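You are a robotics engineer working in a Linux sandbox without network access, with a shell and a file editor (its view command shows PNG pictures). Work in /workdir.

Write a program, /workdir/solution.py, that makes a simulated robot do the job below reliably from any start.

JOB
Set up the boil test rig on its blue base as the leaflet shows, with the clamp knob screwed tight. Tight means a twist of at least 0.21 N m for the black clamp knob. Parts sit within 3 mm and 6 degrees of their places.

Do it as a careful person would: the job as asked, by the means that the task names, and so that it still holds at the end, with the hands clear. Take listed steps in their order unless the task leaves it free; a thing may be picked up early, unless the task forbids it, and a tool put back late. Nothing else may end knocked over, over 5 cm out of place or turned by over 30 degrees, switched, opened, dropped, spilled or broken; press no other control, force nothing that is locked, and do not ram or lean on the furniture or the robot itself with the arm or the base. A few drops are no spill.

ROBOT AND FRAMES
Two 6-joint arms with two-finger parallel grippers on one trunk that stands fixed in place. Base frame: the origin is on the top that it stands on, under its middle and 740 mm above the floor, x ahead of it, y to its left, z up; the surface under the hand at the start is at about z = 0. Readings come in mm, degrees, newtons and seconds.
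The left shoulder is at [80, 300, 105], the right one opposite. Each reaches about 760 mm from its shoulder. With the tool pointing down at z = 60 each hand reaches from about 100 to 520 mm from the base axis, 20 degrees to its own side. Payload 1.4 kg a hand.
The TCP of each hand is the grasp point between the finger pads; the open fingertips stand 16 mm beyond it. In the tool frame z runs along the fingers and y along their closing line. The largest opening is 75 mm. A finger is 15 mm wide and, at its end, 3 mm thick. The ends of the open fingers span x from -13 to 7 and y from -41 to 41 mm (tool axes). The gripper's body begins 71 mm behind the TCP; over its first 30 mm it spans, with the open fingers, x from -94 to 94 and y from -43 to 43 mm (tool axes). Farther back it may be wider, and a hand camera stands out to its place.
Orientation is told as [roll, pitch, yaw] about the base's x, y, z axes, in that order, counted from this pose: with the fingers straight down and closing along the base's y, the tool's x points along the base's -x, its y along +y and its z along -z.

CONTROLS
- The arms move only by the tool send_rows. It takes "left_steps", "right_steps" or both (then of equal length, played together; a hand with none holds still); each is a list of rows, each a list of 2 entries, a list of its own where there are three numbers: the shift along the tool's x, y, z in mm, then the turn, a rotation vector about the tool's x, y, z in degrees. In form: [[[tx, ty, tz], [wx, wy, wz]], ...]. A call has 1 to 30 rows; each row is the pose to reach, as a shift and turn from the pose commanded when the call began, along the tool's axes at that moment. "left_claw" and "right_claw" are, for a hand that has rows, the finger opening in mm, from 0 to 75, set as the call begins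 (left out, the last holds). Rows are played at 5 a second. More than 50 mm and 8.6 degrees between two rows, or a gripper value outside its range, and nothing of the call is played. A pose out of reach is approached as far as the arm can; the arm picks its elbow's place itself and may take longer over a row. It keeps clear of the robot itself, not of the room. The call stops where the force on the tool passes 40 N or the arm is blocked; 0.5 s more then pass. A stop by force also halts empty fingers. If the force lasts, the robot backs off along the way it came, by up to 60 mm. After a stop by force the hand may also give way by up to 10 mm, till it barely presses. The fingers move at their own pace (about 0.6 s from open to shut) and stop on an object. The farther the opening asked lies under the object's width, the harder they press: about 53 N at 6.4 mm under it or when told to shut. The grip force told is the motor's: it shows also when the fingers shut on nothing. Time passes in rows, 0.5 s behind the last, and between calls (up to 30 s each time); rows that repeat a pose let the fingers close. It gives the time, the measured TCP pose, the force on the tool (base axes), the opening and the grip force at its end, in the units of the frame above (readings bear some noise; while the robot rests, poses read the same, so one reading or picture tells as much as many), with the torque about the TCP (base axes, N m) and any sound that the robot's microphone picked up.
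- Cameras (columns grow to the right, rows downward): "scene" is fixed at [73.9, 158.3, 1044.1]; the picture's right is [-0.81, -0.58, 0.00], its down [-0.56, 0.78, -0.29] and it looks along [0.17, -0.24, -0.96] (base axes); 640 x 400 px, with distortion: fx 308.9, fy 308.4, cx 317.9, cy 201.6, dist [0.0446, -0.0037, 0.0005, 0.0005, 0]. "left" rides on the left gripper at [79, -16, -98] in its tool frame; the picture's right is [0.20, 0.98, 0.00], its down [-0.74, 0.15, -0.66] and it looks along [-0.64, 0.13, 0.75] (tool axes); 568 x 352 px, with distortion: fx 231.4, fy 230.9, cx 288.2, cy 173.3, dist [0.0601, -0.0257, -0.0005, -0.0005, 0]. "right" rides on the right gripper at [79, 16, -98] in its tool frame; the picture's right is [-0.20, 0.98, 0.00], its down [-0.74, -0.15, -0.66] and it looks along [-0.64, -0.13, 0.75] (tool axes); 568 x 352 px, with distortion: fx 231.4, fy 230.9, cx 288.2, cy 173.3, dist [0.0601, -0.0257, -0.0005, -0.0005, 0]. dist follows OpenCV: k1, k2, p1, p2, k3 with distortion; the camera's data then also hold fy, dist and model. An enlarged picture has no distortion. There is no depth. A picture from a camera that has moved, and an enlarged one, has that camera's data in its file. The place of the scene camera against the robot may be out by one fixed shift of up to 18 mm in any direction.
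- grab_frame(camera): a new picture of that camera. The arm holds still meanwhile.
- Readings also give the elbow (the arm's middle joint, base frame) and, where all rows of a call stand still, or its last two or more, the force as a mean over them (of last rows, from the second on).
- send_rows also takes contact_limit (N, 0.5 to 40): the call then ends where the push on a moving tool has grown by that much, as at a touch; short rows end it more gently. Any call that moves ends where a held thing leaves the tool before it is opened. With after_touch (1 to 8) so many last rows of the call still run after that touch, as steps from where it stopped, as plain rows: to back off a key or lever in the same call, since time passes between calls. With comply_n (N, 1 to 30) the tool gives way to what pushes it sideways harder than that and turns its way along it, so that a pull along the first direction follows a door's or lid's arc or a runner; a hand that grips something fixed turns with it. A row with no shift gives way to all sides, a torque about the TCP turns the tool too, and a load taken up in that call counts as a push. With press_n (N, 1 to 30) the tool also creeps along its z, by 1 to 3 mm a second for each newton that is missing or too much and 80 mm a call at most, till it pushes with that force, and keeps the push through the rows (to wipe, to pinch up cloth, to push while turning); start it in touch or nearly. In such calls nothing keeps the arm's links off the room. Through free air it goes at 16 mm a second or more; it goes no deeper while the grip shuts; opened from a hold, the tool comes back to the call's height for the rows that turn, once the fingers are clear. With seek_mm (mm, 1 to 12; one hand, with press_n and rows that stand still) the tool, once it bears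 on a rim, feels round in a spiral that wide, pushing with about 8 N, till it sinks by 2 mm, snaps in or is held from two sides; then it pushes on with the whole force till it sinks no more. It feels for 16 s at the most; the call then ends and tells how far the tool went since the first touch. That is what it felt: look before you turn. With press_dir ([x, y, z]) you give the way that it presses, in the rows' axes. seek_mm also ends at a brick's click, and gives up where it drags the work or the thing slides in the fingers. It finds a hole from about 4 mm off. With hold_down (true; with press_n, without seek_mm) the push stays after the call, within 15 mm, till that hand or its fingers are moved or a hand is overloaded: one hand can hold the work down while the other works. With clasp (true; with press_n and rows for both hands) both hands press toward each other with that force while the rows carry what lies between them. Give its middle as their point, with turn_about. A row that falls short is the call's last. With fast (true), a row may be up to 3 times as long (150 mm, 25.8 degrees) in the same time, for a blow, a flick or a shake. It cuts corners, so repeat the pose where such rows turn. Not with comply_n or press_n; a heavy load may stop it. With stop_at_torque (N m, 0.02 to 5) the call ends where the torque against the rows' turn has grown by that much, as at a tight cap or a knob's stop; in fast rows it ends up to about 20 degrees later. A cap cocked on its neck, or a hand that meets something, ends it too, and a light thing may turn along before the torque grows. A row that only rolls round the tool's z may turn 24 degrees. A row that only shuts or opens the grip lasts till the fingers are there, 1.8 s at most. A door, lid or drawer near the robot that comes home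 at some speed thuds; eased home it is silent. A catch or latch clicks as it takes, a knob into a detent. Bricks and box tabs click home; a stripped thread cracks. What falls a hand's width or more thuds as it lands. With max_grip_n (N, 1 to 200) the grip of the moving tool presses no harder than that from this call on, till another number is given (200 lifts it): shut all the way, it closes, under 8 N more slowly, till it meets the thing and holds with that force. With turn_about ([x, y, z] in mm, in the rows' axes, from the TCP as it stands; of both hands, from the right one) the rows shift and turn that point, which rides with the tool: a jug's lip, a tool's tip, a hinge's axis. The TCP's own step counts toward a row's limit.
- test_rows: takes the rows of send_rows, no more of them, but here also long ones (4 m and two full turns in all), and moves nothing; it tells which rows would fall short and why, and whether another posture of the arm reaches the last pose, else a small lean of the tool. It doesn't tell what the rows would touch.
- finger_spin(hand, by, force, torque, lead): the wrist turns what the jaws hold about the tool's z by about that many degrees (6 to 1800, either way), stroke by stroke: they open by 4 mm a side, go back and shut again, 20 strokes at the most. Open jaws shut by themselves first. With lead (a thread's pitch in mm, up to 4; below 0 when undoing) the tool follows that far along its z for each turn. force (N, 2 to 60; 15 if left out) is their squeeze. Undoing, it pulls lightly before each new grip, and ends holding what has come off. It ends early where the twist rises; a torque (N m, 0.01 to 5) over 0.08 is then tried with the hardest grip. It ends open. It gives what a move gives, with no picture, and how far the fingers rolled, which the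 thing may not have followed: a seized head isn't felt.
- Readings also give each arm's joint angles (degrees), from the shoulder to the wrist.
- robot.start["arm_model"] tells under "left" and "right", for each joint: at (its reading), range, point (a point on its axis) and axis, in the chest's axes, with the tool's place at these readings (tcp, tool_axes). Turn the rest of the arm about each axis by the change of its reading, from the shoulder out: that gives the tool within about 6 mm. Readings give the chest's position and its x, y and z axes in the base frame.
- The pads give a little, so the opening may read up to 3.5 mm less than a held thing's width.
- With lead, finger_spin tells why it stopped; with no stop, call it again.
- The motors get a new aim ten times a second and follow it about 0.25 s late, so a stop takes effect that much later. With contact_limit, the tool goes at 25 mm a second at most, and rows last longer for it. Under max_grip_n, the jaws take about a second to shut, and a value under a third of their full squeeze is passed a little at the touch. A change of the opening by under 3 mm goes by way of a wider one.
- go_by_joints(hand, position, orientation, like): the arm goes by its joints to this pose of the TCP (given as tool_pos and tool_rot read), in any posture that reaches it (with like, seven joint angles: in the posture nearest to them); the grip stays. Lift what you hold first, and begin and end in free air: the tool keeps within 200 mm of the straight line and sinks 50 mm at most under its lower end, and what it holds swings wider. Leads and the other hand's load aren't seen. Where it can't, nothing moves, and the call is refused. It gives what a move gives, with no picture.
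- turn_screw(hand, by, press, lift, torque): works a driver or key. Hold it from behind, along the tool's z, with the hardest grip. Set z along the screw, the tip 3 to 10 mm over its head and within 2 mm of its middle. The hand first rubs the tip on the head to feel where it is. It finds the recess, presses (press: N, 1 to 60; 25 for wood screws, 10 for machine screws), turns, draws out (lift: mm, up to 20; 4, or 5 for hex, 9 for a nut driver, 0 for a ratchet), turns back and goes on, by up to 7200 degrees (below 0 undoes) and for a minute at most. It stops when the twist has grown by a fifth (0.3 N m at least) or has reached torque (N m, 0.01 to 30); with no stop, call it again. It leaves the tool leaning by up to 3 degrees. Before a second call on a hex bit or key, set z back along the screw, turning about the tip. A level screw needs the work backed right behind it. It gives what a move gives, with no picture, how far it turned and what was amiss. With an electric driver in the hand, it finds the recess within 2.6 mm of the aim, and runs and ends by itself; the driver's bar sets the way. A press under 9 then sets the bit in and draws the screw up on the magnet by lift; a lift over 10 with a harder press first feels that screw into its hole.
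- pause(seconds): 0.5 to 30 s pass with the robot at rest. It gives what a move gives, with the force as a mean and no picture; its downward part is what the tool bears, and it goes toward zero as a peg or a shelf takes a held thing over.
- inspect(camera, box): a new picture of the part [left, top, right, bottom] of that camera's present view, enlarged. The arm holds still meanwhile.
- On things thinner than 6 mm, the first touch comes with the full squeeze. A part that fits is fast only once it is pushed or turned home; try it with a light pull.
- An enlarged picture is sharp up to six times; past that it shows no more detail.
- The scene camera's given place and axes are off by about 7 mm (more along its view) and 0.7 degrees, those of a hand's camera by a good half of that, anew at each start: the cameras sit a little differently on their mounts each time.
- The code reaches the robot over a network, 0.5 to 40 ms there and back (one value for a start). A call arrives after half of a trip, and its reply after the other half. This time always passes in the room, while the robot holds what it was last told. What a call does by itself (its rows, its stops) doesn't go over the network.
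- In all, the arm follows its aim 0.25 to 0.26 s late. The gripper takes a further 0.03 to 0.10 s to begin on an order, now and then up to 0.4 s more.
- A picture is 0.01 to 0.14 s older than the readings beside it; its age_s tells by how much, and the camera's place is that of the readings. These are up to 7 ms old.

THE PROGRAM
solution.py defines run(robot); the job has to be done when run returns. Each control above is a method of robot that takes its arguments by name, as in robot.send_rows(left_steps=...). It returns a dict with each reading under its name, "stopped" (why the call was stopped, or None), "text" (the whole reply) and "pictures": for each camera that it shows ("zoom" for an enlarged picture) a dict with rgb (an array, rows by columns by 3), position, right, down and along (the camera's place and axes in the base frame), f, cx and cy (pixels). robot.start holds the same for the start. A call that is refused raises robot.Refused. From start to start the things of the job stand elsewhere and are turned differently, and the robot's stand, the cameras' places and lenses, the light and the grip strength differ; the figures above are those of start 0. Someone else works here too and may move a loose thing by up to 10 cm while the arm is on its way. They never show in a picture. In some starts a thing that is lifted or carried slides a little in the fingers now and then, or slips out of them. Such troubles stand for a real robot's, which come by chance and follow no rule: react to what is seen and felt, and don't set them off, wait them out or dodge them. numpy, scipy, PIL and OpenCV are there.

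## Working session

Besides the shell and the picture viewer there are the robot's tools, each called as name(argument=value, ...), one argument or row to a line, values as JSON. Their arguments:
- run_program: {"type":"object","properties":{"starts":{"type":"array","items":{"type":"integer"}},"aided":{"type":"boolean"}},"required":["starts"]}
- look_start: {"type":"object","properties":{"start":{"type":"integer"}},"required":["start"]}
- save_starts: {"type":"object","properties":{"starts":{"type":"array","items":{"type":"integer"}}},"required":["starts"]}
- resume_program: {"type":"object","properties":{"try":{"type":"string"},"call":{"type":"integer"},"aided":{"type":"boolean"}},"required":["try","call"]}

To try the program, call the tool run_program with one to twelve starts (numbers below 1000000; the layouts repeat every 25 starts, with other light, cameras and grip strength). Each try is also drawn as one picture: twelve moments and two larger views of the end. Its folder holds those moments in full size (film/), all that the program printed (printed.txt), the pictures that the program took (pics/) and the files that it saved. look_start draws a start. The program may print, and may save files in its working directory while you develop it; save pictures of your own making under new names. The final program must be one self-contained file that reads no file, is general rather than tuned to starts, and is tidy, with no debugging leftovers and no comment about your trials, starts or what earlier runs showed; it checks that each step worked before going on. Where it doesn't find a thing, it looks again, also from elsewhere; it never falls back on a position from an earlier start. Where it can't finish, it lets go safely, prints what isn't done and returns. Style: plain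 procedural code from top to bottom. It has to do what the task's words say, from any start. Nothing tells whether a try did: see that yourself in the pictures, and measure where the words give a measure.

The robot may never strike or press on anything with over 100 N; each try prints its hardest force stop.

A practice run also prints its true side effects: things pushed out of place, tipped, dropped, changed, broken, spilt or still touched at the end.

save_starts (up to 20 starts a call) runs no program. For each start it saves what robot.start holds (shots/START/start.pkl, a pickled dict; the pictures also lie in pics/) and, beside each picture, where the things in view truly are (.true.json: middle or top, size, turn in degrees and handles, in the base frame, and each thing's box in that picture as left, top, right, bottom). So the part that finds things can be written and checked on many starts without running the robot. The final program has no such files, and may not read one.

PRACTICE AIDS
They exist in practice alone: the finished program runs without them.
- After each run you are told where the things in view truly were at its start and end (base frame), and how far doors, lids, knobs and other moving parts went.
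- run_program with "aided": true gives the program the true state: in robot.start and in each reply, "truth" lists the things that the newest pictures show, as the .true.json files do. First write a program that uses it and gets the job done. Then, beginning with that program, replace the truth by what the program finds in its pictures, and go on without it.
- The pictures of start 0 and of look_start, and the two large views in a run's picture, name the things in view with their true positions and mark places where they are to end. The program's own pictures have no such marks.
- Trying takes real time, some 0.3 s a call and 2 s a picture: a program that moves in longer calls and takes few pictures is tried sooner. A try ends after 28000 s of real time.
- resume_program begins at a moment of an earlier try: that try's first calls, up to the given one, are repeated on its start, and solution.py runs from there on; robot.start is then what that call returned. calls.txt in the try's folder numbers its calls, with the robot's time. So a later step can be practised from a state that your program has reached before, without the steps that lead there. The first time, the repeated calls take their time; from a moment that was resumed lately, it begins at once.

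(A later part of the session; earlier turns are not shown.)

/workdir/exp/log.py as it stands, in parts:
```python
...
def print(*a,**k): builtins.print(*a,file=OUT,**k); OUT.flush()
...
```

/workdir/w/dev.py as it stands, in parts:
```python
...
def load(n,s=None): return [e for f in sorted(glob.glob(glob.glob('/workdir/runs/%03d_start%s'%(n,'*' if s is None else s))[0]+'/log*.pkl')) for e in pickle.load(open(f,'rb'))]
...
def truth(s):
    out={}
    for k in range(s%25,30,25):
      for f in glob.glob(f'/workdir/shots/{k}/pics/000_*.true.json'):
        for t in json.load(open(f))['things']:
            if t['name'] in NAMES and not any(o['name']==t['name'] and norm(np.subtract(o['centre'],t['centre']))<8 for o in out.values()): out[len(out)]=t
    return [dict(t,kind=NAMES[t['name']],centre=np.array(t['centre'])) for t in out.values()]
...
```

```bash
cd /workdir && cat w/show.py && cat exp/log.py exp/wrap.py exp/e12.py
```

```text
exec(open('dev.py').read())
def dump(L,a,b,plays=True):
    for i in range(a,min(b,len(L))):
        e=L[i]; t=e['tag']
        if t=='play' and plays:
            h=e['hand']; r=e['reading']; print(i,'%.1f'%r['time'],'/'.join(e['by'][:2]),h[0],len(e['aims']),'p',np.round(apply(e['tool'],PINCH),1),'F',r[h+'_wrist_force'],'w',r[h+'_grip_width'],r[h+'_grip_force'],(r['stopped'] or '')[:50],' '.join(x for x in e['text'].split('\n') if x.startswith('heard')))
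        elif t not in('play','pic'):
            d={k:(np.round(v,2) if isinstance(v,(float,np.floating)) else v) for k,v in e.items() if k not in('state','tag','pose','before','rig','goal','force','stopped')}
            if 'before' in e: d['moved']=nudge_of(inverse(e['before'])@e['pose'],np.zeros(3))
            print(i,t,' '.join(f'{k}={v}' for k,v in d.items()))
def pics(L,idx,cols=3,scale=1,extra=True):
    ims=[]
    for i in idx:
        e=L[i]; p=L[e['n']] if 'n' in e else e; pic=unpack(p); items=[]; back=inverse(pic['pose'])
        if e['tag']=='hold': items=[(K[e['kind']].shape,back@p['state']['arms'][pic['hand']]['tool']@e['pose'])]
        elif e['tag']=='rig':
            D=e['pose']@inverse(p['state']['things'][0][1]); items=[(K[n].shape,back@D@T) for n,T,h,sd in p['state']['things'] if sd and n!='leaflet']
        elif 'kind' in e: items=[(K[e['kind']].shape,back@e['pose'])]
        elif extra: items=[(K[n].shape,back@T) for n,T,h,sd in p['state']['things'] if not h and n!='leaflet']
        ims.append(overlay(pic,items,scale,count=int(500*scale),text=f"{i} {e['tag']} {e.get('share',0):.2f}"))
    sheet(ims,cols)
def find(L,tag,**k): return [i for i,e in enumerate(L) if e['tag']==tag and all(e.get(a)==b for a,b in k.items())]
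if __name__=='__main__' and len(sys.argv)>3:
    L=load(int(sys.argv[1]),int(sys.argv[2]))
    if sys.argv[3]=='d': dump(L,int(sys.argv[4]),int(sys.argv[5]))
    if sys.argv[3]=='t':
        ts=[i for i,e in enumerate(L) if 'reading' in e and float(sys.argv[4])<=e['reading']['time']<=float(sys.argv[5])]; dump(L,ts[0],ts[-1]+2,len(sys.argv)<7)
    if sys.argv[3]=='p': pics(L,[int(x) for x in sys.argv[4:]])

# ---- development logging (not part of the final program)
import pickle, time, traceback, os, sys, builtins
np.set_printoptions(precision=2,suppress=True,linewidth=200)
LOG=[]; COUNT=[0]; OUT=open('out.txt','w',buffering=1)
def print(*a,**k): builtins.print(*a,file=OUT,**k); OUT.flush()
def flush():
    pickle.dump(LOG,open('log_%03d.pkl'%((COUNT[0]-1)//200),'wb')); LOG.clear()
def keep(tag,**kw):
    LOG.append(dict(tag=tag,**kw)); COUNT[0]+=1
    if len(LOG)==200: flush()
def pack(pic):
    p={k:v for k,v in pic.items() if k in('f','centre','size','pose','joints')}
    p['jpg']=cv2.imencode('.jpg',pic['rgb'],[cv2.IMWRITE_JPEG_QUALITY,93,cv2.IMWRITE_JPEG_SAMPLING_FACTOR,cv2.IMWRITE_JPEG_SAMPLING_FACTOR_444])[1]; p['hand']=pic['arm'].hand
    return p
def state(job):
    return dict(time=job.reading['time'],things=[(t.kind.name,t.pose,t.held,t.seated) for t in job.things],bench=job.bench,setbacks=job.setbacks,
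      arms={h:dict(error=a.error,given_mount=a.given_mount,tool=tool_pose(job,a),opening=opening_of(job,a),hold=a.hold,aim=a.aim,home=a.home,foot=a.foot,load=a.load and job.things.index(a.load)) for h,a in job.arms.items()})
def slim(r): return {k:v for k,v in r.items() if k not in('text','pictures')}
_look=look
def look(job,arm,*a,**k):
    p=_look(job,arm,*a,**k); p['n']=COUNT[0]; keep('pic',by=sys._getframe(1).f_code.co_name,pic=pack(p),state=state(job),reading=slim(job.reading),call=job.robot.calls); return p
_play=play
def play(job,arm,aims,*a,**k):
    done=_play(job,arm,aims,*a,**k); f=sys._getframe(1); by=[]
    while f and len(by)<4: by.append(f.f_code.co_name); f=f.f_back
    keep('play',by=by,hand=arm.hand,aims=aims,args=a,kw=k,reading=slim(job.reading),text=' '.join(x for x in job.reading['text'].split('\n') if x.startswith('heard')),tool=tool_pose(job,arm),call=job.robot.calls)
    if not done: print('  STOP',job.reading['time'],by[:3],job.stopped)
    return done
def save():
    print('cpu %.0f'%time.process_time())
    if LOG: flush()
import types
class Counted:
    def __init__(s,robot): s.robot,s.calls,s.start,s.Refused=robot,0,robot.start,robot.Refused
    def __getattr__(s,name):
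        def call(**k):
            s.calls+=1; r=getattr(s.robot,name)(**k)
            if name=='send_rows' and (r['stopped'] or 'short by' in r['text']) or name=='go_by_joints' or 'heard' in r['text']:
                keep('said',call=s.calls,name=name,time=r.get('time'),text=' | '.join(x for x in r['text'].split('\n') if not x.startswith(('left_','right_','chest','time','left joints','right joints'))))
            return r
        return call
_KINDS={k.name:k for k in [BASE,LEAFLET]+[st.kind for st in LEAFLET_STEPS]}
def checkpoint(job,name):
    class P(pickle.Pickler):
        def persistent_id(s,o):
            if o is job.robot: return 'robot'
            if o is job.wide_views: return 'none'
            if isinstance(o,Record) and _KINDS.get(getattr(o,'name',None)) is o: return o.name
        def reducer_override(s,o):
            return (types.SimpleNamespace,(),o.__dict__) if isinstance(o,Record) else NotImplemented
    job.stops=[]; job.reading=slim(job.reading)
    with open(f'ck_{name}_{job.robot.calls}.pkl','wb') as f: P(f).dump(job)
def restore(robot,path):
    class U(pickle.Unpickler):
        def persistent_load(s,p): return robot if p=='robot' else [] if p=='none' else _KINDS[p]
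        def find_class(s,m,n): return Record if n=='SimpleNamespace' else super().find_class(m,n)
    return U(open(path,'rb')).load()
def run(robot):
    try: run2(Counted(robot))
    except Trouble as t: builtins.print('GAVE UP',t)
    except Exception: builtins.print(''.join(traceback.format_exc().splitlines(True)[-7:]))
    finally: save()
def run2(robot):
    job=new_job(robot)
    try:
        get_ready(job); job.wide_views.clear()
        print(job.reading['time'],job.base.pose[:2,3],len(loose(job)))
        for i,st in enumerate(LEAFLET_STEPS):
            checkpoint(job,i); mount(job,st)
        builtins.print('ALL DONE',job.reading['time'])
    except Trouble as t: builtins.print('GAVE UP',t)
    withdraw(job)
    keep('end',state=state(job))
```

```bash
cd /workdir && cat src/c_fit.py src/d_parts.py
```

```text
# ---------------------------------------------------------------- pictures and edge fitting
# A picture keeps its lens data and its tones on a log scale, so that edges count alike in light and shade.
# It may also tell which of its cells are clear of all that is known already; then only those count.

CELL = 4
LOG_TONE = np.log(np.arange(256) + 20.0).astype(np.float32)


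def picture_of(shot):
    rgb = np.ascontiguousarray(shot["rgb"])
    return {"rgb": rgb, "tone": cv2.GaussianBlur(LOG_TONE[rgb], (0, 0), 0.7), "f": float(shot["f"]),
            "centre": np.array([shot["cx"], shot["cy"]], float), "size": np.array(rgb.shape[1::-1])}


def project(pic, points):
    return pic["f"] * points[..., :2] / np.maximum(points[..., 2:], 1.0) + pic["centre"]


def in_frame(pic, points, border=3):
    uv = project(pic, points)
    inside = (points[..., 2] > 15) & (uv >= border).all(-1) & (uv < pic["size"] - 1 - border).all(-1)
    if "clear" in pic:
        inside[inside] = pic["clear"][tuple(uv[inside].astype(int).T // CELL)]
    return inside


def sample(image, uv):
    return cv2.remap(image, uv.astype(np.float32), None, cv2.INTER_LINEAR, borderMode=cv2.BORDER_REPLICATE)


def visible_edges(pic, shape, T, count, blockers=()):
    """The shape's edge points that the picture shows; T and the blockers' poses are in the camera's frame."""
    points, ways, worth, share = edge_points(shape, inverse(T)[:3, 3], count, lambda points: in_frame(pic, apply(T, points)))
    keep = np.ones(len(points), bool)
    for other, To in blockers:
        back = inverse(To)
        keep[keep] = ~hidden(other, back[:3, 3], apply(back @ T, points[keep]))
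    return points[keep], ways[keep], worth[keep], share * keep.sum() / max(len(keep), 1)


def edge_normals(pic, T, points, ways):
    seen = apply(T, points)
    uv = project(pic, seen)
    along = unit(project(pic, seen + 0.1 * ways @ T[:3, :3].T) - uv)
    return uv, np.stack([-along[:, 1], along[:, 0]], 1), along


def edge_strength(pic, uv, across, along, offsets):
    """How sharply the tone changes across each edge at each offset, less what changes along it."""
    spots = uv[:, None] + offsets[None, :, None] * across[:, None]

    def tone(a, b):
        return sample(pic["tone"], spots + (a * across + b * along)[:, None])

    corners = tone(1, 1.5), tone(1, -1.5), tone(-1, 1.5), tone(-1, -1.5)
    step = np.linalg.norm(corners[0] + corners[1] - corners[2] - corners[3] + tone(1, 0) - tone(-1, 0), axis=2) / 3
    drift = np.linalg.norm(corners[0] - corners[1] + corners[2] - corners[3], axis=2) / 3
    return np.maximum(step - drift, 0)


def edge_candidates(pic, uv, across, along, reach):
    """For each point, the offsets of the edges found across it and how much each counts (0 to 1)."""
    offsets = np.arange(-reach - 1, reach + 2.0)
    g = edge_strength(pic, uv, across, along, offsets)
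    before, here, after = g[:, :-2], g[:, 1:-1], g[:, 2:]
    peak = (here > before) & (here >= after)
    exact = offsets[1:-1] + np.clip(0.5 * (after - before) / np.maximum(2 * here - before - after, 1e-6), -0.5, 0.5)
    weight = np.where(peak, here ** 2 / (here ** 2 + 0.06 ** 2), 0) * (0.5 + 0.5 * here / (here.max(1, keepdims=True) + 1e-6))
    best = np.argsort(-weight, 1)[:, :5]
    return np.take_along_axis(exact, best, 1), np.take_along_axis(weight, best, 1)


def match(found, weight, offset, spread):
    """Each point's distance to the edge that best explains it, and the trust in that."""
    likely = weight * np.exp(-0.5 * ((found - offset[:, None]) / spread) ** 2)
    total = likely.sum(1)
    return (likely * found).sum(1) / np.maximum(total, 1e-9) - offset, total / (total + 0.15)


def motion_rows(pic, T, points, across, middle):
    """Pixels that each point moves across its edge per mm and degree of the shape's own motion."""
    seen = apply(T, points)
    flat = seen[:, :2] / seen[:, 2:]
    pull = np.column_stack([across, -(across * flat).sum(1)]) * (pic["f"] / seen[:, 2:]) @ T[:3, :3]
    return np.hstack([pull, np.radians(np.cross(points - middle, pull))])


def nudge(step, middle):
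    R = turn(step[3:])
    return pose(middle + step[:3] - R @ middle, R)


def nudge_of(T, middle):
    return np.concatenate([apply(T, middle) - middle, rotvec_of(T[:3, :3])])


def fit_pose(shape, T, sights, prior, reach=(10, 5, 2.5), count=320, start=np.zeros(6)):
    """Move a shape from T, nudged by start, till its edges lie on those in the pictures.

    sights holds (picture, camera pose, blockers); prior is the information (6 x 6) that holds the shape to T, on
    its own axes. Gives the pose, the share of its edges that is in view, the share of these that was found, the
    evidence (the length found beyond chance) and the information that the pictures add.
    """
    middle = shape["middle"]
    fit = Record(pose=T @ nudge(start, middle), in_view=0.0, share=0.0, evidence=0.0, told=np.zeros((6, 6)))
    for pixels in reach:
        data, fit.in_view = [], 0.0
        for pic, C, blockers in sights:
            back = inverse(C)
            points, ways, worth, in_view = visible_edges(pic, shape, back @ fit.pose, count, [(m, back @ To) for m, To in blockers])
            fit.in_view = max(fit.in_view, in_view)
            if len(points) > 5:
                uv, across, along = edge_normals(pic, back @ fit.pose, points, ways)
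                data.append((motion_rows(pic, back @ fit.pose, points, across, middle), worth,
                             *edge_candidates(pic, uv, across, along, math.ceil(max(1.5 * pixels, 4)))))
        if not data:
            break
        J, worth, found, weight = (np.concatenate(column) for column in zip(*data))
        gone, step = nudge_of(inverse(T) @ fit.pose, middle), np.zeros(6)
        for spread in pixels * np.array([0.8, 0.8, 0.65, 0.5, 0.4, 0.4]):
            miss, trust = match(found, weight, J @ step, spread)
            w = trust * worth / (worth.max() * POINTS_PER_CLUE * max(spread, 1.0) ** 2)
            fit.told = J.T @ (J * w[:, None])
            step += np.linalg.solve(fit.told + prior, J.T @ (w * miss) - prior @ (gone + step))
        met = (weight * np.exp(-0.5 * ((found - (J @ step)[:, None]) / max(0.55 * reach[-1], 1.3)) ** 2)).max(1)
        fit.pose, fit.share, fit.evidence = fit.pose @ nudge(step, middle), met @ worth / worth.sum(), (met - CHANCE) @ worth
    return fit


CHANCE = 0.42
POINTS_PER_CLUE = 6.0


def held_by(mm, degrees):
    return np.diag(1.0 / np.concatenate([np.broadcast_to(mm, 3), np.broadcast_to(degrees, 3)]) ** 2)


def edge_maps(pic, shrink):
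    """For eight directions, how much of an edge runs that way at each pixel of the shrunk picture."""
    tone = cv2.resize(pic["tone"], None, fx=1 / shrink, fy=1 / shrink, interpolation=cv2.INTER_AREA)
    gx, gy = (cv2.Sobel(tone, cv2.CV_32F, dx, 1 - dx, scale=0.25) for dx in (1, 0))
    xx, xy, yy = (gx * gx).sum(2), (gx * gy).sum(2), (gy * gy).sum(2)
    power = np.hypot(xx - yy, 2 * xy) * (pic["shown"][::shrink, ::shrink][:len(xx), :len(xx)] if "shown" in pic else 1)
    way, strength = np.arctan2(2 * xy, xx - yy), power / (power + 0.08 ** 2)
    maps = [strength * np.maximum(np.cos(way - k * math.pi / 4), 0) ** 2 for k in range(8)]
    return np.array([cv2.GaussianBlur(here, (0, 0), 0.8) - 0.6 * cv2.blur(here, (13, 13)) for here in maps], np.float32)


def outline_of(kind, eye):
    """The kind's edge points as seen from about that direction."""
    cell = tuple(np.round(5 * unit(eye - kind.middle)))
    if cell not in kind.outlines:
        kind.outlines[cell] = edge_points(kind.shape, kind.middle + 350 * unit(cell), 130)[:3]
    return kind.outlines[cell]


def best_shifts(pic, kind, poses, pixels, shrink):
    """Slide the edges over the picture for each pose in the camera's frame; its best score and shift in pixels."""
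    r = int(pixels / shrink)
    maps = np.pad(edge_maps(pic, shrink), [(0, 0)] + [(2 * r + 1, 2 * r + 1)] * 2)
    windows = np.lib.stride_tricks.sliding_window_view(maps, (2 * r + 1, 2 * r + 1), (1, 2))
    found = []
    for T in poses:
        points, ways, worth = outline_of(kind, -T[:3, 3] @ T[:3, :3])
        uv, across, _ = edge_normals(pic, T, points, ways)
        x, y = np.clip(np.round((uv + 0.5) / shrink + r + 0.5), 0, np.array(windows.shape[2:0:-1]) - 1).astype(int).T
        directions = np.round(np.arctan2(across[:, 1], across[:, 0]) * 8 / math.pi).astype(int) % 8
        score = np.einsum("n,nyx->xy", worth.astype(np.float32), windows[directions, y, x]) - 0.15 * worth.sum()
        found.append((score.max(), shrink * (np.array(np.unravel_index(score.argmax(), score.shape), float) - r)))
    return found


# ---------------------------------------------------------------- the parts
# Each kind has a mesh to see it by, blocks to keep clear of, and grips as (point, turn, width, merit).

def block(centre, half, corner=0.0, R=np.eye(3)):
    return pose(centre, R), np.array(half, float), corner


def box(low, high):
    return block(np.add(low, high) / 2, np.subtract(high, low) / 2)


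def drum(radius, bottom, top, at=(0, 0)):
    return block([*at, (bottom + top) / 2], [radius, radius, (top - bottom) / 2], radius)


def moved(T, blocks):
    return [(T @ P, half, corner) for P, half, corner in blocks]


def grips(width, heights, along=(0,), headings=(0,), merit=0.0):
    """The first height holds best; each one after it is a little worse."""
    return [(np.array([x, 0.0, z]), turn(Z * h), width, merit - 0.5 * i) for i, z in enumerate(heights) for x in along for h in headings]


def by_ends(length, at=(0, 0, 0)):
    return [(np.array(at, float), turn(X * side), length, -4.0) for side in (90, -90)]


def skin_of(shape, spacing):
    """Points along a shape's sharp edges, about that far apart."""
    a, b = shape["V"][shape["ends"][shape["fold"]]].transpose(1, 0, 2)
    points = np.vstack([np.linspace(u, v, 2 + int(2 * norm(u - v) / spacing)) for u, v in zip(a, b)])
    return points[np.unique(np.floor(points / spacing), axis=0, return_index=True)[1]]


def kind(name, solids, blocks=(), holds=(), turns=1, flips=False, rests=(0,)):
    """turns: how often it maps on itself about its axis (24 when round); rests: the tilts that it can lie at."""
    shape = mesh(*solids)
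    same = pose(R=spin(Z, np.arange(turns) * 360.0 / turns))
    periods = [360 / (1 + flips) if tilt % 180 else 1 if turns == ROUND else 360 / turns for tilt in rests]
    lies = [spin(Z, np.arange(0, period, 7.5)) @ turn(X * tilt) for tilt, period in zip(rests, periods)]
    return Record(name=name, solids=solids, shape=shape, blocks=list(blocks), grips=list(holds), rests=rests, lies=np.vstack(lies),
                  same=np.concatenate([same, same @ pose(R=turn(Y * 180))]) if flips else same,
                  middle=shape["middle"], radius=shape["radius"], foot=Z * shape["V"][:, 2].min(), skin=skin_of(shape, 7.0),
                  outlines={}, holds={})


def sleeve(half):
    return square([(9.3, -half), (11.5, -half), (11.5, half), (9.3, half), (7.6, half - 1.8), (7.6, 1.8 - half)], closed=True)


def slot(at, across):
    profile = [(47.2, 1.8, 14), (50.1, 4.85, 14), (50.1, 4.85, 28), (49, 2.7, 28), (47.2, 1.8, 26)]
    return prism([(b, a, z) if across else (a, b, z) for a, b, z in profile], at, closed=True)


ROUND = 24
STOVE, POST, BACK_SLOT, SIDE_SLOT = (-5, 22), (-5, -68), (55, 22), (-5, 88)

BASE_SOLIDS = [
    prism([(67 - back, 100 - back, z) for back, z in ((1.4, 4.3), (0.4, 4.7), (0, 5.7), (0, 12.5), (0.4, 13.5), (1.4, 13.9))]),
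    lathe([(29.2, 14), (31.5, 14), (31.5, 17.5), (30.2, 17.5), (29.2, 16.5)], STOVE, closed=True),
    square([(7, 14), (7, 166.3), (4.5, 171.5)], POST), lathe([(3.7, 171.5), (3.7, 185), (2.7, 186)], POST, sides=16),
    slot(SIDE_SLOT, False), slot(BACK_SLOT, True)]
BASE = kind("blue base", BASE_SOLIDS,
            [box((-67, -100, 0), (67, 100, 14)), drum(32, 14, 18, STOVE), box((-12, -75, 14), (2, -61, 171)),
             drum(4, 171, 186, POST), box((-55, 83, 14), (45, 93, 28)), box((50, -28, 14), (60, 72, 28))])
BENCH = mesh(*BASE_SOLIDS, prism([(150, 380, -9), (150, 380, 0)], (30, 0)))
TILE = kind("heat tile", [lathe([(26.5, -7), (28, -5.5), (28, 6.5), (27.5, 7), (22.2, 7), (21.2, 6), (21.2, 0.5)])],
            [drum(28, -7, 7)], grips(56, (3, 4.5, 6, 7.5)) + grips(56, (-2, -4.5), merit=-4), ROUND, rests=(0, 180))
BURNER = kind("burner", [lathe([(19, -11), (20, -10), (20, 9.5), (18.5, 11), (13.5, 11), (12, 9.5), (12, -7)])],
              [drum(20, -11, 11)], grips(40, (3, 5, 7, 9)) + by_ends(22), ROUND, rests=(0, 90, 180))
WICK = kind("wick", [lathe([(10, -15), (11, -14), (11, 14), (10, 15)])],
            [drum(11, -15, 15)], grips(22, (8, 10.5, 12, 13.5)) + by_ends(30), ROUND, True, (0, 90))
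SIMMER = kind("simmer ring", [lathe([(21.5, -6), (23, -6), (23, 5), (22, 6), (13.1, 6), (13.1, 2), (21.5, 2)], closed=True)],
              [drum(23, -6, 6)], grips(46, (1.5, 3, 4.5, 6)) + grips(46, (-2, -4.5), merit=-4), ROUND, rests=(0, 180))
SPACER = kind("spacer", [sleeve(29.5)], [block((0, 0, 0), (11.5, 11.5, 29.5))], grips(23, (19, 23, 26)) + by_ends(59), 4, True, (0, 90))
POT_RING = kind("pot ring", [
    sleeve(10), prism([(23.5, 6, -10), (23.5, 6, 2)], (34.9, 0)),
    lathe([(21.5, -10), (33, -10), (33, 2), (30.5, 2), (29.5, 1), (29.5, -7.5), (21.5, -7.5)], (90, 0), closed=True)],
    [block((0, 0, 0), (11.5, 11.5, 10)), box((11, -6, -10), (58, 6, 2)), drum(33, -10, 2, (90, 0))],
    grips(23, (2, 5, -3), headings=(0, 180)) + grips(12, (-2, 0.5), (22, 34), (0, 180), -0.5)
    + grips(66, (-1.5,), (90,), range(0, 360, 30), -3), rests=(0, 180))
POT = kind("pot", [lathe([(26, -25), (28, -23), (28, 25), (26.5, 25), (26.5, -23)])],
           [drum(28, -25, 25)], grips(56, (14, 18)) + by_ends(50), ROUND, rests=(0, 90, 180))
LID = kind("lid", [lathe([(23.5, -8.5), (25, -3), (29, -3), (29, 0), (13, 0), (13, 8.5), (9, 8.5), (7.5, 7), (7.5, -8.5)], closed=True)],
           [drum(25, -8.5, -3), drum(29, -3, 0), drum(13, 0, 8.5)],
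           grips(26, (6, 7.5, 9, 10.5)) + grips(58, (-1.5, 1, -4), merit=-4), ROUND, rests=(0, 180))
BUNG = kind("bung", [lathe([(6.8, -8.5), (7.4, -0.4), (11, -0.4), (11, 8.5), (6.3, 8.5), (3.9, 4), (3.9, -8.5)], closed=True)],
            [drum(7.4, -8.5, -0.4), drum(11, -0.4, 8.5)], grips(22, (4, 6, 7.5, 9, 10.5)) + grips(22, (2, 0.5), merit=-1),
            ROUND, rests=(0, 63, 90, 180))
PROBE_ARM = kind("probe arm", [
    sleeve(10), prism([(35.8, 5.9, -10), (35.8, 5.9, 1.6)], (47.2, 0)),
    lathe([(3, -10), (8.9, -10), (8.9, 2), (5.3, 2), (3, -2)], (90, 0), closed=True, sides=24)],
    [block((0, 0, 0), (11.5, 11.5, 10)), box((11, -6, -10), (82, 6, 2)), drum(9, -10, 2, (90, 0))],
    grips(23, (2, 5, -3), headings=(0, 180)) + grips(12, (-2, 0.5), (24, 40), (0, 180), -0.5)
    + grips(18, (-1.5,), (90,), range(0, 360, 30), -3) + by_ends(12, (30, 0, -4)), rests=(0, 90, 180, 270))
KNOB = kind("knob", [lathe([(4.3, 0), (4.3, -11), (9.6, -11), (9.6, -3), (15.7, -3), (15.7, 10), (14.9, 11)])],
            [drum(10, -11, -3), drum(16, -3, 11)], grips(32, (4, 6, 8)), ROUND, rests=(0, 53, 90, 180))
THERMOMETER = kind("thermometer", [lathe([(0.5, -44), (1.6, -39), (1.6, 32), (21, 32), (21, 43.5)])],
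                   [drum(2, -44, 32), drum(21, 32, 44)], grips(42, (38, 40)), ROUND, rests=(90, 76, 180))
SCREEN = kind("draft screen", [prism([(43, 1, -45), (46, 1, -42), (46, 1, 42), (43, 1, 45)])],
              [block((0, 0, 0), (46, 1, 45))], grips(2, (33, 38), (0, -20, 20, -36, 36)), 2, rests=(0,))
LEAFLET = kind("leaflet", [placed(pose(R=turn(Y * 27)), prism([(0.5, 210, 0), (0.5, 210, 297)]))],
               [block((69, 0, 132), (4, 212, 150), R=turn(Y * 27)), box((20, -212, 0), (193, 212, 30))])

FLAT = (TILE, SIMMER, LID, POT_RING, PROBE_ARM)
LEAFLET_ROOM = block((260, 0, 132), (8, 600, 150), R=turn(Y * 27))

# The bench's fixed furniture, from the point on the board under the middle of the blue base.
BOARD = box((-120, -380, -9), (180, 380, 0))
FURNITURE = [box((102, 122, 0), (120, 228, 15)), box((102, 247, 0), (120, 353, 15)), drum(14, 0, 43, (120, -340)),
             box((405, -1500, 0), (900, 1500, 900)), box((-900, 605, 0), (900, 900, 900)), box((-900, -1500, 650), (900, 1500, 900))]

HOLDERS = [pose((111, y, 45), turn(Z * 90)) for y in (175, 300)]


def step(part, onto, at, entry, yaw=0, drop=0):
    """A part, what takes it, and where; entry is how far it goes in, drop how far it may slide home by itself."""
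    return Record(kind=part, onto=onto, seat=pose(at, turn(Z * yaw)), entry=entry, drop=drop)


LEAFLET_STEPS = [
    step(TILE, BASE, (*STOVE, 21), 4), step(BURNER, TILE, (0, 0, 11.5), 7), step(WICK, BURNER, (0, 0, 8), 18),
    step(SIMMER, BURNER, (0, 0, 9), 13), step(SPACER, BASE, (*POST, 43.5), 158, drop=40),
    step(POT_RING, BASE, (*POST, 83), 99, 90, 20), step(SPACER, BASE, (*POST, 122.5), 79), step(POT, POT_RING, (90, 0, 17.5), 10),
    step(LID, POT, (0, 0, 28), 6), step(BUNG, LID, (0, 0, 8.9), 8), step(PROBE_ARM, BASE, (*POST, 162), 20, 90),
    step(KNOB, BASE, (*POST, 191), 7), step(THERMOMETER, PROBE_ARM, (90, 0, -30), 76),
    step(SCREEN, BASE, (*BACK_SLOT, 59), 14, 90), step(SCREEN, BASE, (*SIDE_SLOT, 59), 14)]

PLACES = {BASE: np.eye(4)}
for each in LEAFLET_STEPS:
    each.place = PLACES[each.kind] = PLACES[each.onto] @ each.seat

# Colours against the grey table, on the log scale: brightness, red less green, green less blue.
COLOURS = {TILE: (0.34, 0.13, 0.24), BURNER: (-0.15, 0.29, 0.67), WICK: (0.5, 0.06, 0.12), SIMMER: (0.08, 0.47, 0.44),
           SPACER: (-0.7, 0.05, 0.1), POT_RING: (-0.55, 0.78, 0.18), POT: (-0.1, 0.04, 0.05), LID: (0.0, 0.27, 0.35),
           BUNG: (-0.15, 0.65, 0.46), PROBE_ARM: (-0.38, -0.44, 0.41), KNOB: (-0.45, 0.03, 0.04), THERMOMETER: (-0.1, 0.08, 0.1)}
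GROUND_COLOURS = np.array([(0, 0, 0), (0.18, 0.19, 0.27), (-0.19, -0.16, -0.17)])
```

```bash
cd /workdir/w && cat dev.py && cat > v40.py <<'EOF'
exec(open('show.py').read().split("\nif __name__")[0])
L=load(32,27)
idx=[i for i in range(1100,1180) if L[i]['tag']=='pic']
for i in idx:
    e=L[i]; p=e['pic']; print(i,e['by'],p['hand'],round(p['f']),p['size'],np.round(p['pose'][:3,3]),[(n,np.round(T[:3,3])) for n,T,h,sd in e['state']['things'] if n=='bung'], e['state']['setbacks'])
print(truth(27))
EOF
python v40.py | cut -c1-250 | head -70
```

```text
import sys,glob,pickle,time,os
for _f in sorted(glob.glob('/workdir/src/[a-y]_*.py')): exec(compile(open(_f).read(),_f,'exec'))
np.set_printoptions(precision=2,suppress=True,linewidth=200)
def load(n,s=None): return [e for f in sorted(glob.glob(glob.glob('/workdir/runs/%03d_start%s'%(n,'*' if s is None else s))[0]+'/log*.pkl')) for e in pickle.load(open(f,'rb'))]
def shot(e):
    c,p=list(e['pictures'].items())[0]; p=dict(p); p['rgb']=cv2.imdecode(p['rgb'],1); return p
def campose(p): return pose(p['position'],Rotation.from_matrix(np.array([p['right'],p['down'],p['along']]).T).as_matrix())
def sheet(ims,cols,name='/workdir/w/a.png',size=None):
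    size=size or (ims[0].shape[1],ims[0].shape[0])
    ims=[cv2.resize(i,size,interpolation=cv2.INTER_AREA) if (i.shape[1],i.shape[0])!=size else i for i in ims]
    while len(ims)%cols: ims.append(np.zeros_like(ims[0]))
    cv2.imwrite(name,np.vstack([np.hstack(ims[i:i+cols]) for i in range(0,len(ims),cols)])[...,::-1])
def gam(im,g=0.6): return (255*(im/255.)**g).astype(np.uint8)
def overlay(pic,items,scale=1,count=900,g=0.7,blockers=(),text=None,im=None):
    if im is None: im=cv2.resize(gam(pic['rgb'],g),None,fx=scale,fy=scale,interpolation=cv2.INTER_CUBIC)
    for k,(m,T) in enumerate(items):
        P,_,o,_=visible_edges(pic,m,T,count,blockers)
        for u,oo in zip((project(pic,apply(T,P))+0.5)*scale-0.5,o):
            x,y=int(round(u[0])),int(round(u[1])); im[y,x]=[(255,0,255),(0,255,0),(255,255,0),(0,255,255)][k%4] 
    if text: cv2.putText(im,text,(3,14),0,0.45,(255,255,255),1)
    return im
def edge_samples(shape,eye,count,sharp=0.85):
    front=(shape["N"]@eye>shape["D"])[shape["sides"]]; outline=front[:,0]!=front[:,1]
    use=np.flatnonzero(outline|(front[:,0]&shape["fold"]))
    a,b=shape["V"][shape["ends"][use]].transpose(1,0,2)
    length=np.linalg.norm(np.cross(b-a,unit(a-eye)),axis=1)+1e-9; total=np.cumsum(length)
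    spots=(np.arange(count)+0.5)*total[-1]/count; k=np.searchsorted(total,spots); t=(total[k]-spots)/length[k]
    P=b[k]-t[:,None]*(b-a)[k]; seen=~hidden(shape,eye,P)
    return shape['ends'][use][k][seen],t[seen],P[seen],unit(b-a)[k][seen]
def fit_shape(build,par,free,views,reach=(6,4,3,2,1.5,1.5),count=900,sig=1.5,pp=None):
    """views: list of [T_cam_obj,[pics],blockers]; par dict; updates in place"""
    p0=dict(par)
    for px in reach:
        m=build(par); dV=[]
        for k in free: dV.append((build({**par,k:par[k]+0.01})['V']-m['V'])/0.01)
        dV=np.array(dV); n=len(free); D=[]
        for v in views:
            T=v[0]; rows=[]
            for pic in v[1]:
                e,t,P,W=edge_samples(m,inverse(T)[:3,3],count); keep=in_frame(pic,apply(T,P))
                for o,To in (v[2] if len(v)>2 else []):
                    b=inverse(To); keep&=~hidden(o,b[:3,3],apply(b@T,P))
                if keep.sum()<5: continue
                e,t,P,W=e[keep],t[keep],P[keep],W[keep]
                uv,ac,al=edge_normals(pic,T,P,W); J=motion_rows(pic,T,P,ac,m['middle'])
                dP=dV[:,e[:,1]]*(1-t)[None,:,None]+dV[:,e[:,0]]*t[None,:,None]
                rows.append((J,np.einsum('kni,ni->nk',dP,J[:,:3]),*edge_candidates(pic,uv,ac,al,math.ceil(max(1.5*px,4)))))
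            D.append([np.concatenate(x) for x in zip(*rows)] if rows else None)
        x=np.zeros(n+6*len(views))
        for sp in px*np.array([.8,.8,.65,.5,.5,.5]):
            H=np.eye(len(x))*1e-2; g=np.zeros(len(x)); H[:n,:n]=np.eye(n)/sig**2; g[:n]=-(np.array([par[k]-p0[k] for k in free])+x[:n])/sig**2
            for i,d in enumerate(D):
                if d is None: continue
                idx=np.r_[0:n,n+6*i:n+6*i+6]; J=np.hstack([d[1],d[0]])
                miss,tr=match(d[2],d[3],J@x[idx],sp); w=tr/(3*max(sp,1)**2)
                H[np.ix_(idx,idx)]+=J.T@(J*w[:,None]); g[idx]+=J.T@(w*miss)
                if pp is not None: H[np.ix_(idx[n:],idx[n:])]+=pp; g[idx[n:]]-=pp@x[idx[n:]]
            x+=np.linalg.solve(H,g)
        for i,k in enumerate(free): par[k]+=x[i]
        for i,v in enumerate(views): v[0]=v[0]@nudge(x[n+6*i:n+6*i+6],m['middle'])
    sd=np.sqrt(np.diag(np.linalg.inv(H)))
    print(' '.join('%s=%.2f(%.2f)'%(k,par[k],s) for k,s in zip(free,sd)))
def swing(pic,T,mid,duv):
    v=apply(T,mid); w=v+np.r_[duv*v[2]/pic['f'],0]; ax=np.cross(unit(v),unit(w))
    return pose(R=turn(np.degrees(ax)))@T
def rough(pic,m,T,px=70,sights=None,prior=None,most=3,shrink=3,reach=(16,10,5,2.5)):
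    best=None
    for sc,d in best_shifts(pic,m,T,px,shrink,most):
        r=fit_pose(m,swing(pic,T,m['middle'],d),sights or [(pic,np.eye(4),[])],held_by(15,4) if prior is None else prior,reach)
        if best is None or r[1]>best[1]: best=r
    return best
def joints_of(hand, reading):
    a = reading[hand + "_joint angles"]; m = {'left':-1,'right':1}[hand]
    return np.array([m * a[0], a[1], a[3] - 90, a[4], m * (a[5] - 90), m * a[6]])
def unpack(e):
    p=e['pic']; pic=picture_of(dict(rgb=cv2.imdecode(p['jpg'],1),f=p['f'],cx=p['centre'][0],cy=p['centre'][1]))
    pic.update(pose=p['pose'],joints=p['joints'],hand=p['hand'],grippers=[(gripper_mesh(a['opening']),a['tool']) for a in e['state']['arms'].values()])
    return pic
class Fake:
    """kinematic stand-in"""
    def __init__(s,n):
        s.start=pickle.load(open(f'/workdir/shots/{n}/start.pkl','rb')); s.r={k:v for k,v in s.start.items() if k!='pictures'}; s.calls=0
    def send_rows(s,**k):
        for h in HANDS:
            if h+'_steps' in k:
                T0=tool_reading(h,s.r); prev=T0; assert len(k[h+'_steps'])<=30
                for t,w in k[h+'_steps']:
                    T=T0@pose(t,turn(w)); g=gap(prev,T); assert g[0]<50 and g[1]<8.6,g; prev=T
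                s.r=dict(s.r); s.r[h+'_tool_pos']=T[:3,3]; s.r[h+'_tool_rot']=Rotation.from_matrix(T[:3,:3]@TOOL_DOWN).as_euler('xyz',degrees=True)
                q=solve_joints(FOOT[h],T); m=-1 if h=='left' else 1; s.r[h+'_joint angles']=[m*q[0],q[1],0,q[2]+90,q[3],m*q[4]+90,m*q[5]]
                if h+'_claw' in k: s.r[h+'_grip_width']=k[h+'_claw']
                s.r['time']+=0.2*len(k[h+'_steps'])+.55
        s.r['stopped']=None; return s.r
    def pause(s,seconds): s.r['time']+=seconds; return s.r
    def inspect(s,camera,box): return {'pictures':{'zoom':s.start['pictures'][camera]}}
def use(f): exec(open(f).read().split('\nif __name__')[0],globals())
import json
NAMES={'round heat tile':'heat tile','brass test burner':'burner','white wick roll':'wick','copper simmer ring':'simmer ring','black spacer':'spacer','red pot ring':'pot ring','small test pot':'pot','cork lid':'lid','orange probe bung':'bung','green probe arm':'probe arm','dial thermometer':'thermometer','draft screen':'draft screen','black clamp knob':'knob'}
def truth(s):
    out={}
    for k in range(s%25,30,25):
      for f in glob.glob(f'/workdir/shots/{k}/pics/000_*.true.json'):
        for t in json.load(open(f))['things']:
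            if t['name'] in NAMES and not any(o['name']==t['name'] and norm(np.subtract(o['centre'],t['centre']))<8 for o in out.values()): out[len(out)]=t
    return [dict(t,kind=NAMES[t['name']],centre=np.array(t['centre'])) for t in out.values()]
def mosaic(e):
    """one big picture from the tiles"""
    p=e['pic']; k=3; big=np.zeros((352*k,568*k,3),np.uint8); f=p['f']*k; c=(p['centre']+.5)*k-.5
    for t in e['tiles']:
        im=cv2.imdecode(t['jpg'],1); s=f/t['f']; M=np.array([[s,0,c[0]-s*t['centre'][0]],[0,s,c[1]-s*t['centre'][1]]])
        w=cv2.warpAffine(im,M,(568*k,352*k),flags=cv2.INTER_CUBIC,borderMode=cv2.BORDER_REPLICATE)
        m=cv2.dilate(cv2.warpAffine(np.ones(im.shape[:2],np.uint8),M,(568*k,352*k),flags=cv2.INTER_NEAREST),np.ones((3,3)))>0
        ref=cv2.resize(cv2.imdecode(p['jpg'],1),(568*k,352*k)); g=ref[m].mean(0)/w[m].mean(0)
        big[m]=np.clip(w[m]*g,0,255)
    return dict(rgb=big,f=f,centre=c)
def crop(big,box):
    l,t,r,b=np.array(box)*3.; s=568/(r-l)
    M=np.array([[s,0,-s*(l-.5)-.5],[0,s,-s*(t-.5)-.5]])
    return dict(rgb=cv2.warpAffine(big['rgb'],M,(568,352),flags=cv2.INTER_CUBIC,borderMode=cv2.BORDER_REPLICATE),f=big['f']*s,cx=s*big['centre'][0]+M[0,2],cy=s*big['centre'][1]+M[1,2])
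STARTS18=[0,2,5,9,10,11,12,14,16,18,21,23]
def job_at(s,e,known=True):
    """a job in the state of log entry e"""
    st=pickle.load(open(f'/workdir/shots/{s%25}/start.pkl','rb')); job=Record(reading=e['reading'],arms={},dice=np.random.default_rng(0))
    for h,a in e['state']['arms'].items():
        arm=Record(hand=h,error=a['error'],given_mount=a['given_mount'],load=None,hold=None); arm.foot=FOOT[h]; job.arms[h]=arm
    K={k.name:k for k in [BASE,LEAFLET]+PARTS}
    job.things=[Record(kind=K[n],pose=T,held=hd,seated=sd) for n,T,hd,sd in e['state']['things'] if T is not None]
    job.base,job.leaflet=job.things[:2]
    return job
PARTS=[st.kind for st in LEAFLET_STEPS]
K={k.name:k for k in [BASE,LEAFLET]+PARTS}
def emulate(job,e):
    """make look() cut its pictures from the mosaic of this log entry"""
    big=[]; wide=unpack(e); arm=job.arms[wide['hand']]; arm.lens={k:wide[k] for k in('f','centre','size')}; arm.bulge=0
    def inspect(camera,box):
        if box[2]-box[0]>560: return {'pictures':{'zoom':dict(rgb=wide['rgb'],f=wide['f'],cx=wide['centre'][0],cy=wide['centre'][1])}}
        if not big: big.append(mosaic(e))
        return {'pictures':{'zoom':crop(big[0],box)}}
    job.robot=Record(inspect=inspect); return arm
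def job_from(run,s,e=None,ck=None):
    """the job of a checkpoint of that run, put into the state of log entry e"""
    class U(pickle.Unpickler):
        def persistent_load(s,p): return None if p=='robot' else [] if p=='none' else K[p]
        def find_class(s,m,n): return Record if n=='SimpleNamespace' else super().find_class(m,n)
    job=U(open(sorted(glob.glob('/workdir/runs/%03d_start%s/ck_%s_*.pkl'%(run,s,'*' if ck is None else ck)))[0],'rb')).load()
    if e is not None:
        job.reading=e['reading']; job.things=[Record(kind=K[n],pose=T,held=hd,seated=sd) for n,T,hd,sd in e['state']['things']]
        job.base=job.things[0]; job.leaflet=job.things[1] if job.things[1].kind is LEAFLET else None
        for h,a in e['state']['arms'].items():
            arm=job.arms[h]; arm.barred=[]; arm.aim,arm.hold,arm.load=a['aim'],a['hold'],a['load'] and job.things[a['load']]
    return job
1103 scan left 234 [568 351] [381. 377. 380.] [] 0
1105 scan left 234 [568 351] [278. 486. 363.] [] 0
1107 scan left 234 [568 351] [241. 351. 404.] [] 0
1110 scan right 234 [568 351] [ 322. -243.  394.] [] 0
1111 scan right 408 [568 351] [ 322. -243.  394.] [] 0
1114 scan left 234 [568 351] [140. 525. 428.] [] 0
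1117 scan right 234 [568 351] [176.  49. 407.] [] 0
1118 scan right 409 [568 351] [176.  49. 407.] [] 0
1121 scan left 234 [568 351] [387. 497. 405.] [] 0
1122 scan left 486 [568 351] [387. 497. 405.] [] 0
1125 scan right 234 [568 351] [ 345. -330.  451.] [] 0
1126 scan right 514 [568 351] [ 345. -330.  451.] [] 0
1128 scan right 234 [568 351] [395.  23. 396.] [] 0
1131 scan left 234 [568 351] [ 52. -53. 403.] [] 0
1132 scan left 606 [568 351] [ 52. -53. 403.] [] 0
1133 scan left 475 [568 351] [ 52. -53. 403.] [] 0
1134 scan left 486 [568 351] [ 52. -53. 403.] [] 0
1135 scan left 474 [568 351] [ 52. -53. 403.] [('bung', array([198.,   7.,  18.]))] 0
1136 scan left 446 [568 351] [ 52. -53. 403.] [('bung', array([198.,   7.,  18.]))] 0
1138 scan left 234 [568 351] [154.  86. 258.] [('bung', array([198.,   7.,  18.]))] 0
1139 scan left 351 [568 351] [154.  86. 258.] [] 0
1140 scan left 234 [568 351] [154.  86. 258.] [] 0
1142 scan left 234 [568 351] [243.  90. 409.] [] 0
1143 scan left 461 [568 351] [243.  90. 409.] [] 0
1144 scan left 470 [568 351] [243.  90. 409.] [] 0
1145 scan left 462 [568 351] [243.  90. 409.] [] 0
1147 scan left 234 [568 351] [338. 122. 380.] [] 0
1148 scan left 578 [568 351] [338. 122. 380.] [] 0
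1149 scan left 580 [568 351] [338. 122. 380.] [] 0
1150 scan left 570 [568 351] [338. 122. 380.] [] 0
1154 scan right 234 [568 351] [246.  93. 351.] [] 0
1156 scan right 234 [568 351] [ 309. -231.  401.] [] 0
1157 scan right 642 [568 351] [ 309. -231.  401.] [] 0
1159 scan right 234 [568 351] [223.   8. 272.] [('bung', array([198.,   7.,  18.]))] 0
1160 scan right 301 [568 351] [223.   8. 272.] [] 0
1163 scan left 234 [568 351] [256. -44. 436.] [] 0
1164 scan left 515 [568 351] [256. -44. 436.] [] 0
1165 scan left 591 [568 351] [256. -44. 436.] [] 0
1166 scan left 611 [568 351] [256. -44. 436.] [] 0
1169 scan right 234 [568 351] [ 450. -129.  408.] [] 0
1171 scan right 234 [568 351] [379.  62. 352.] [] 0
1172 scan right 479 [568 351] [379.  62. 352.] [] 0
1174 scan right 234 [568 351] [184. -62. 266.] [('bung', array([197.,   6.,  16.]))] 1
1175 scan right 234 [568 351] [184. -62. 266.] [] 1
1176 scan right 332 [568 351] [184. -62. 266.] [] 1
1177 scan right 278 [568 351] [184. -62. 266.] [] 1
1178 scan right 279 [568 351] [184. -62. 266.] [] 1
[{'name': 'round heat tile', 'centre': array([359., 419.,  16.]), 'size': [56.0, 56.0, 14.0], 'yaw': 87.0, 'tilt': 0, 'foot_top_z': [9.0, 23.0], 'box': [234, 80, 256, 98], 'kind': 'heat tile'}, {'name': 'brass test burner', 'centre': array([374., 350
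```

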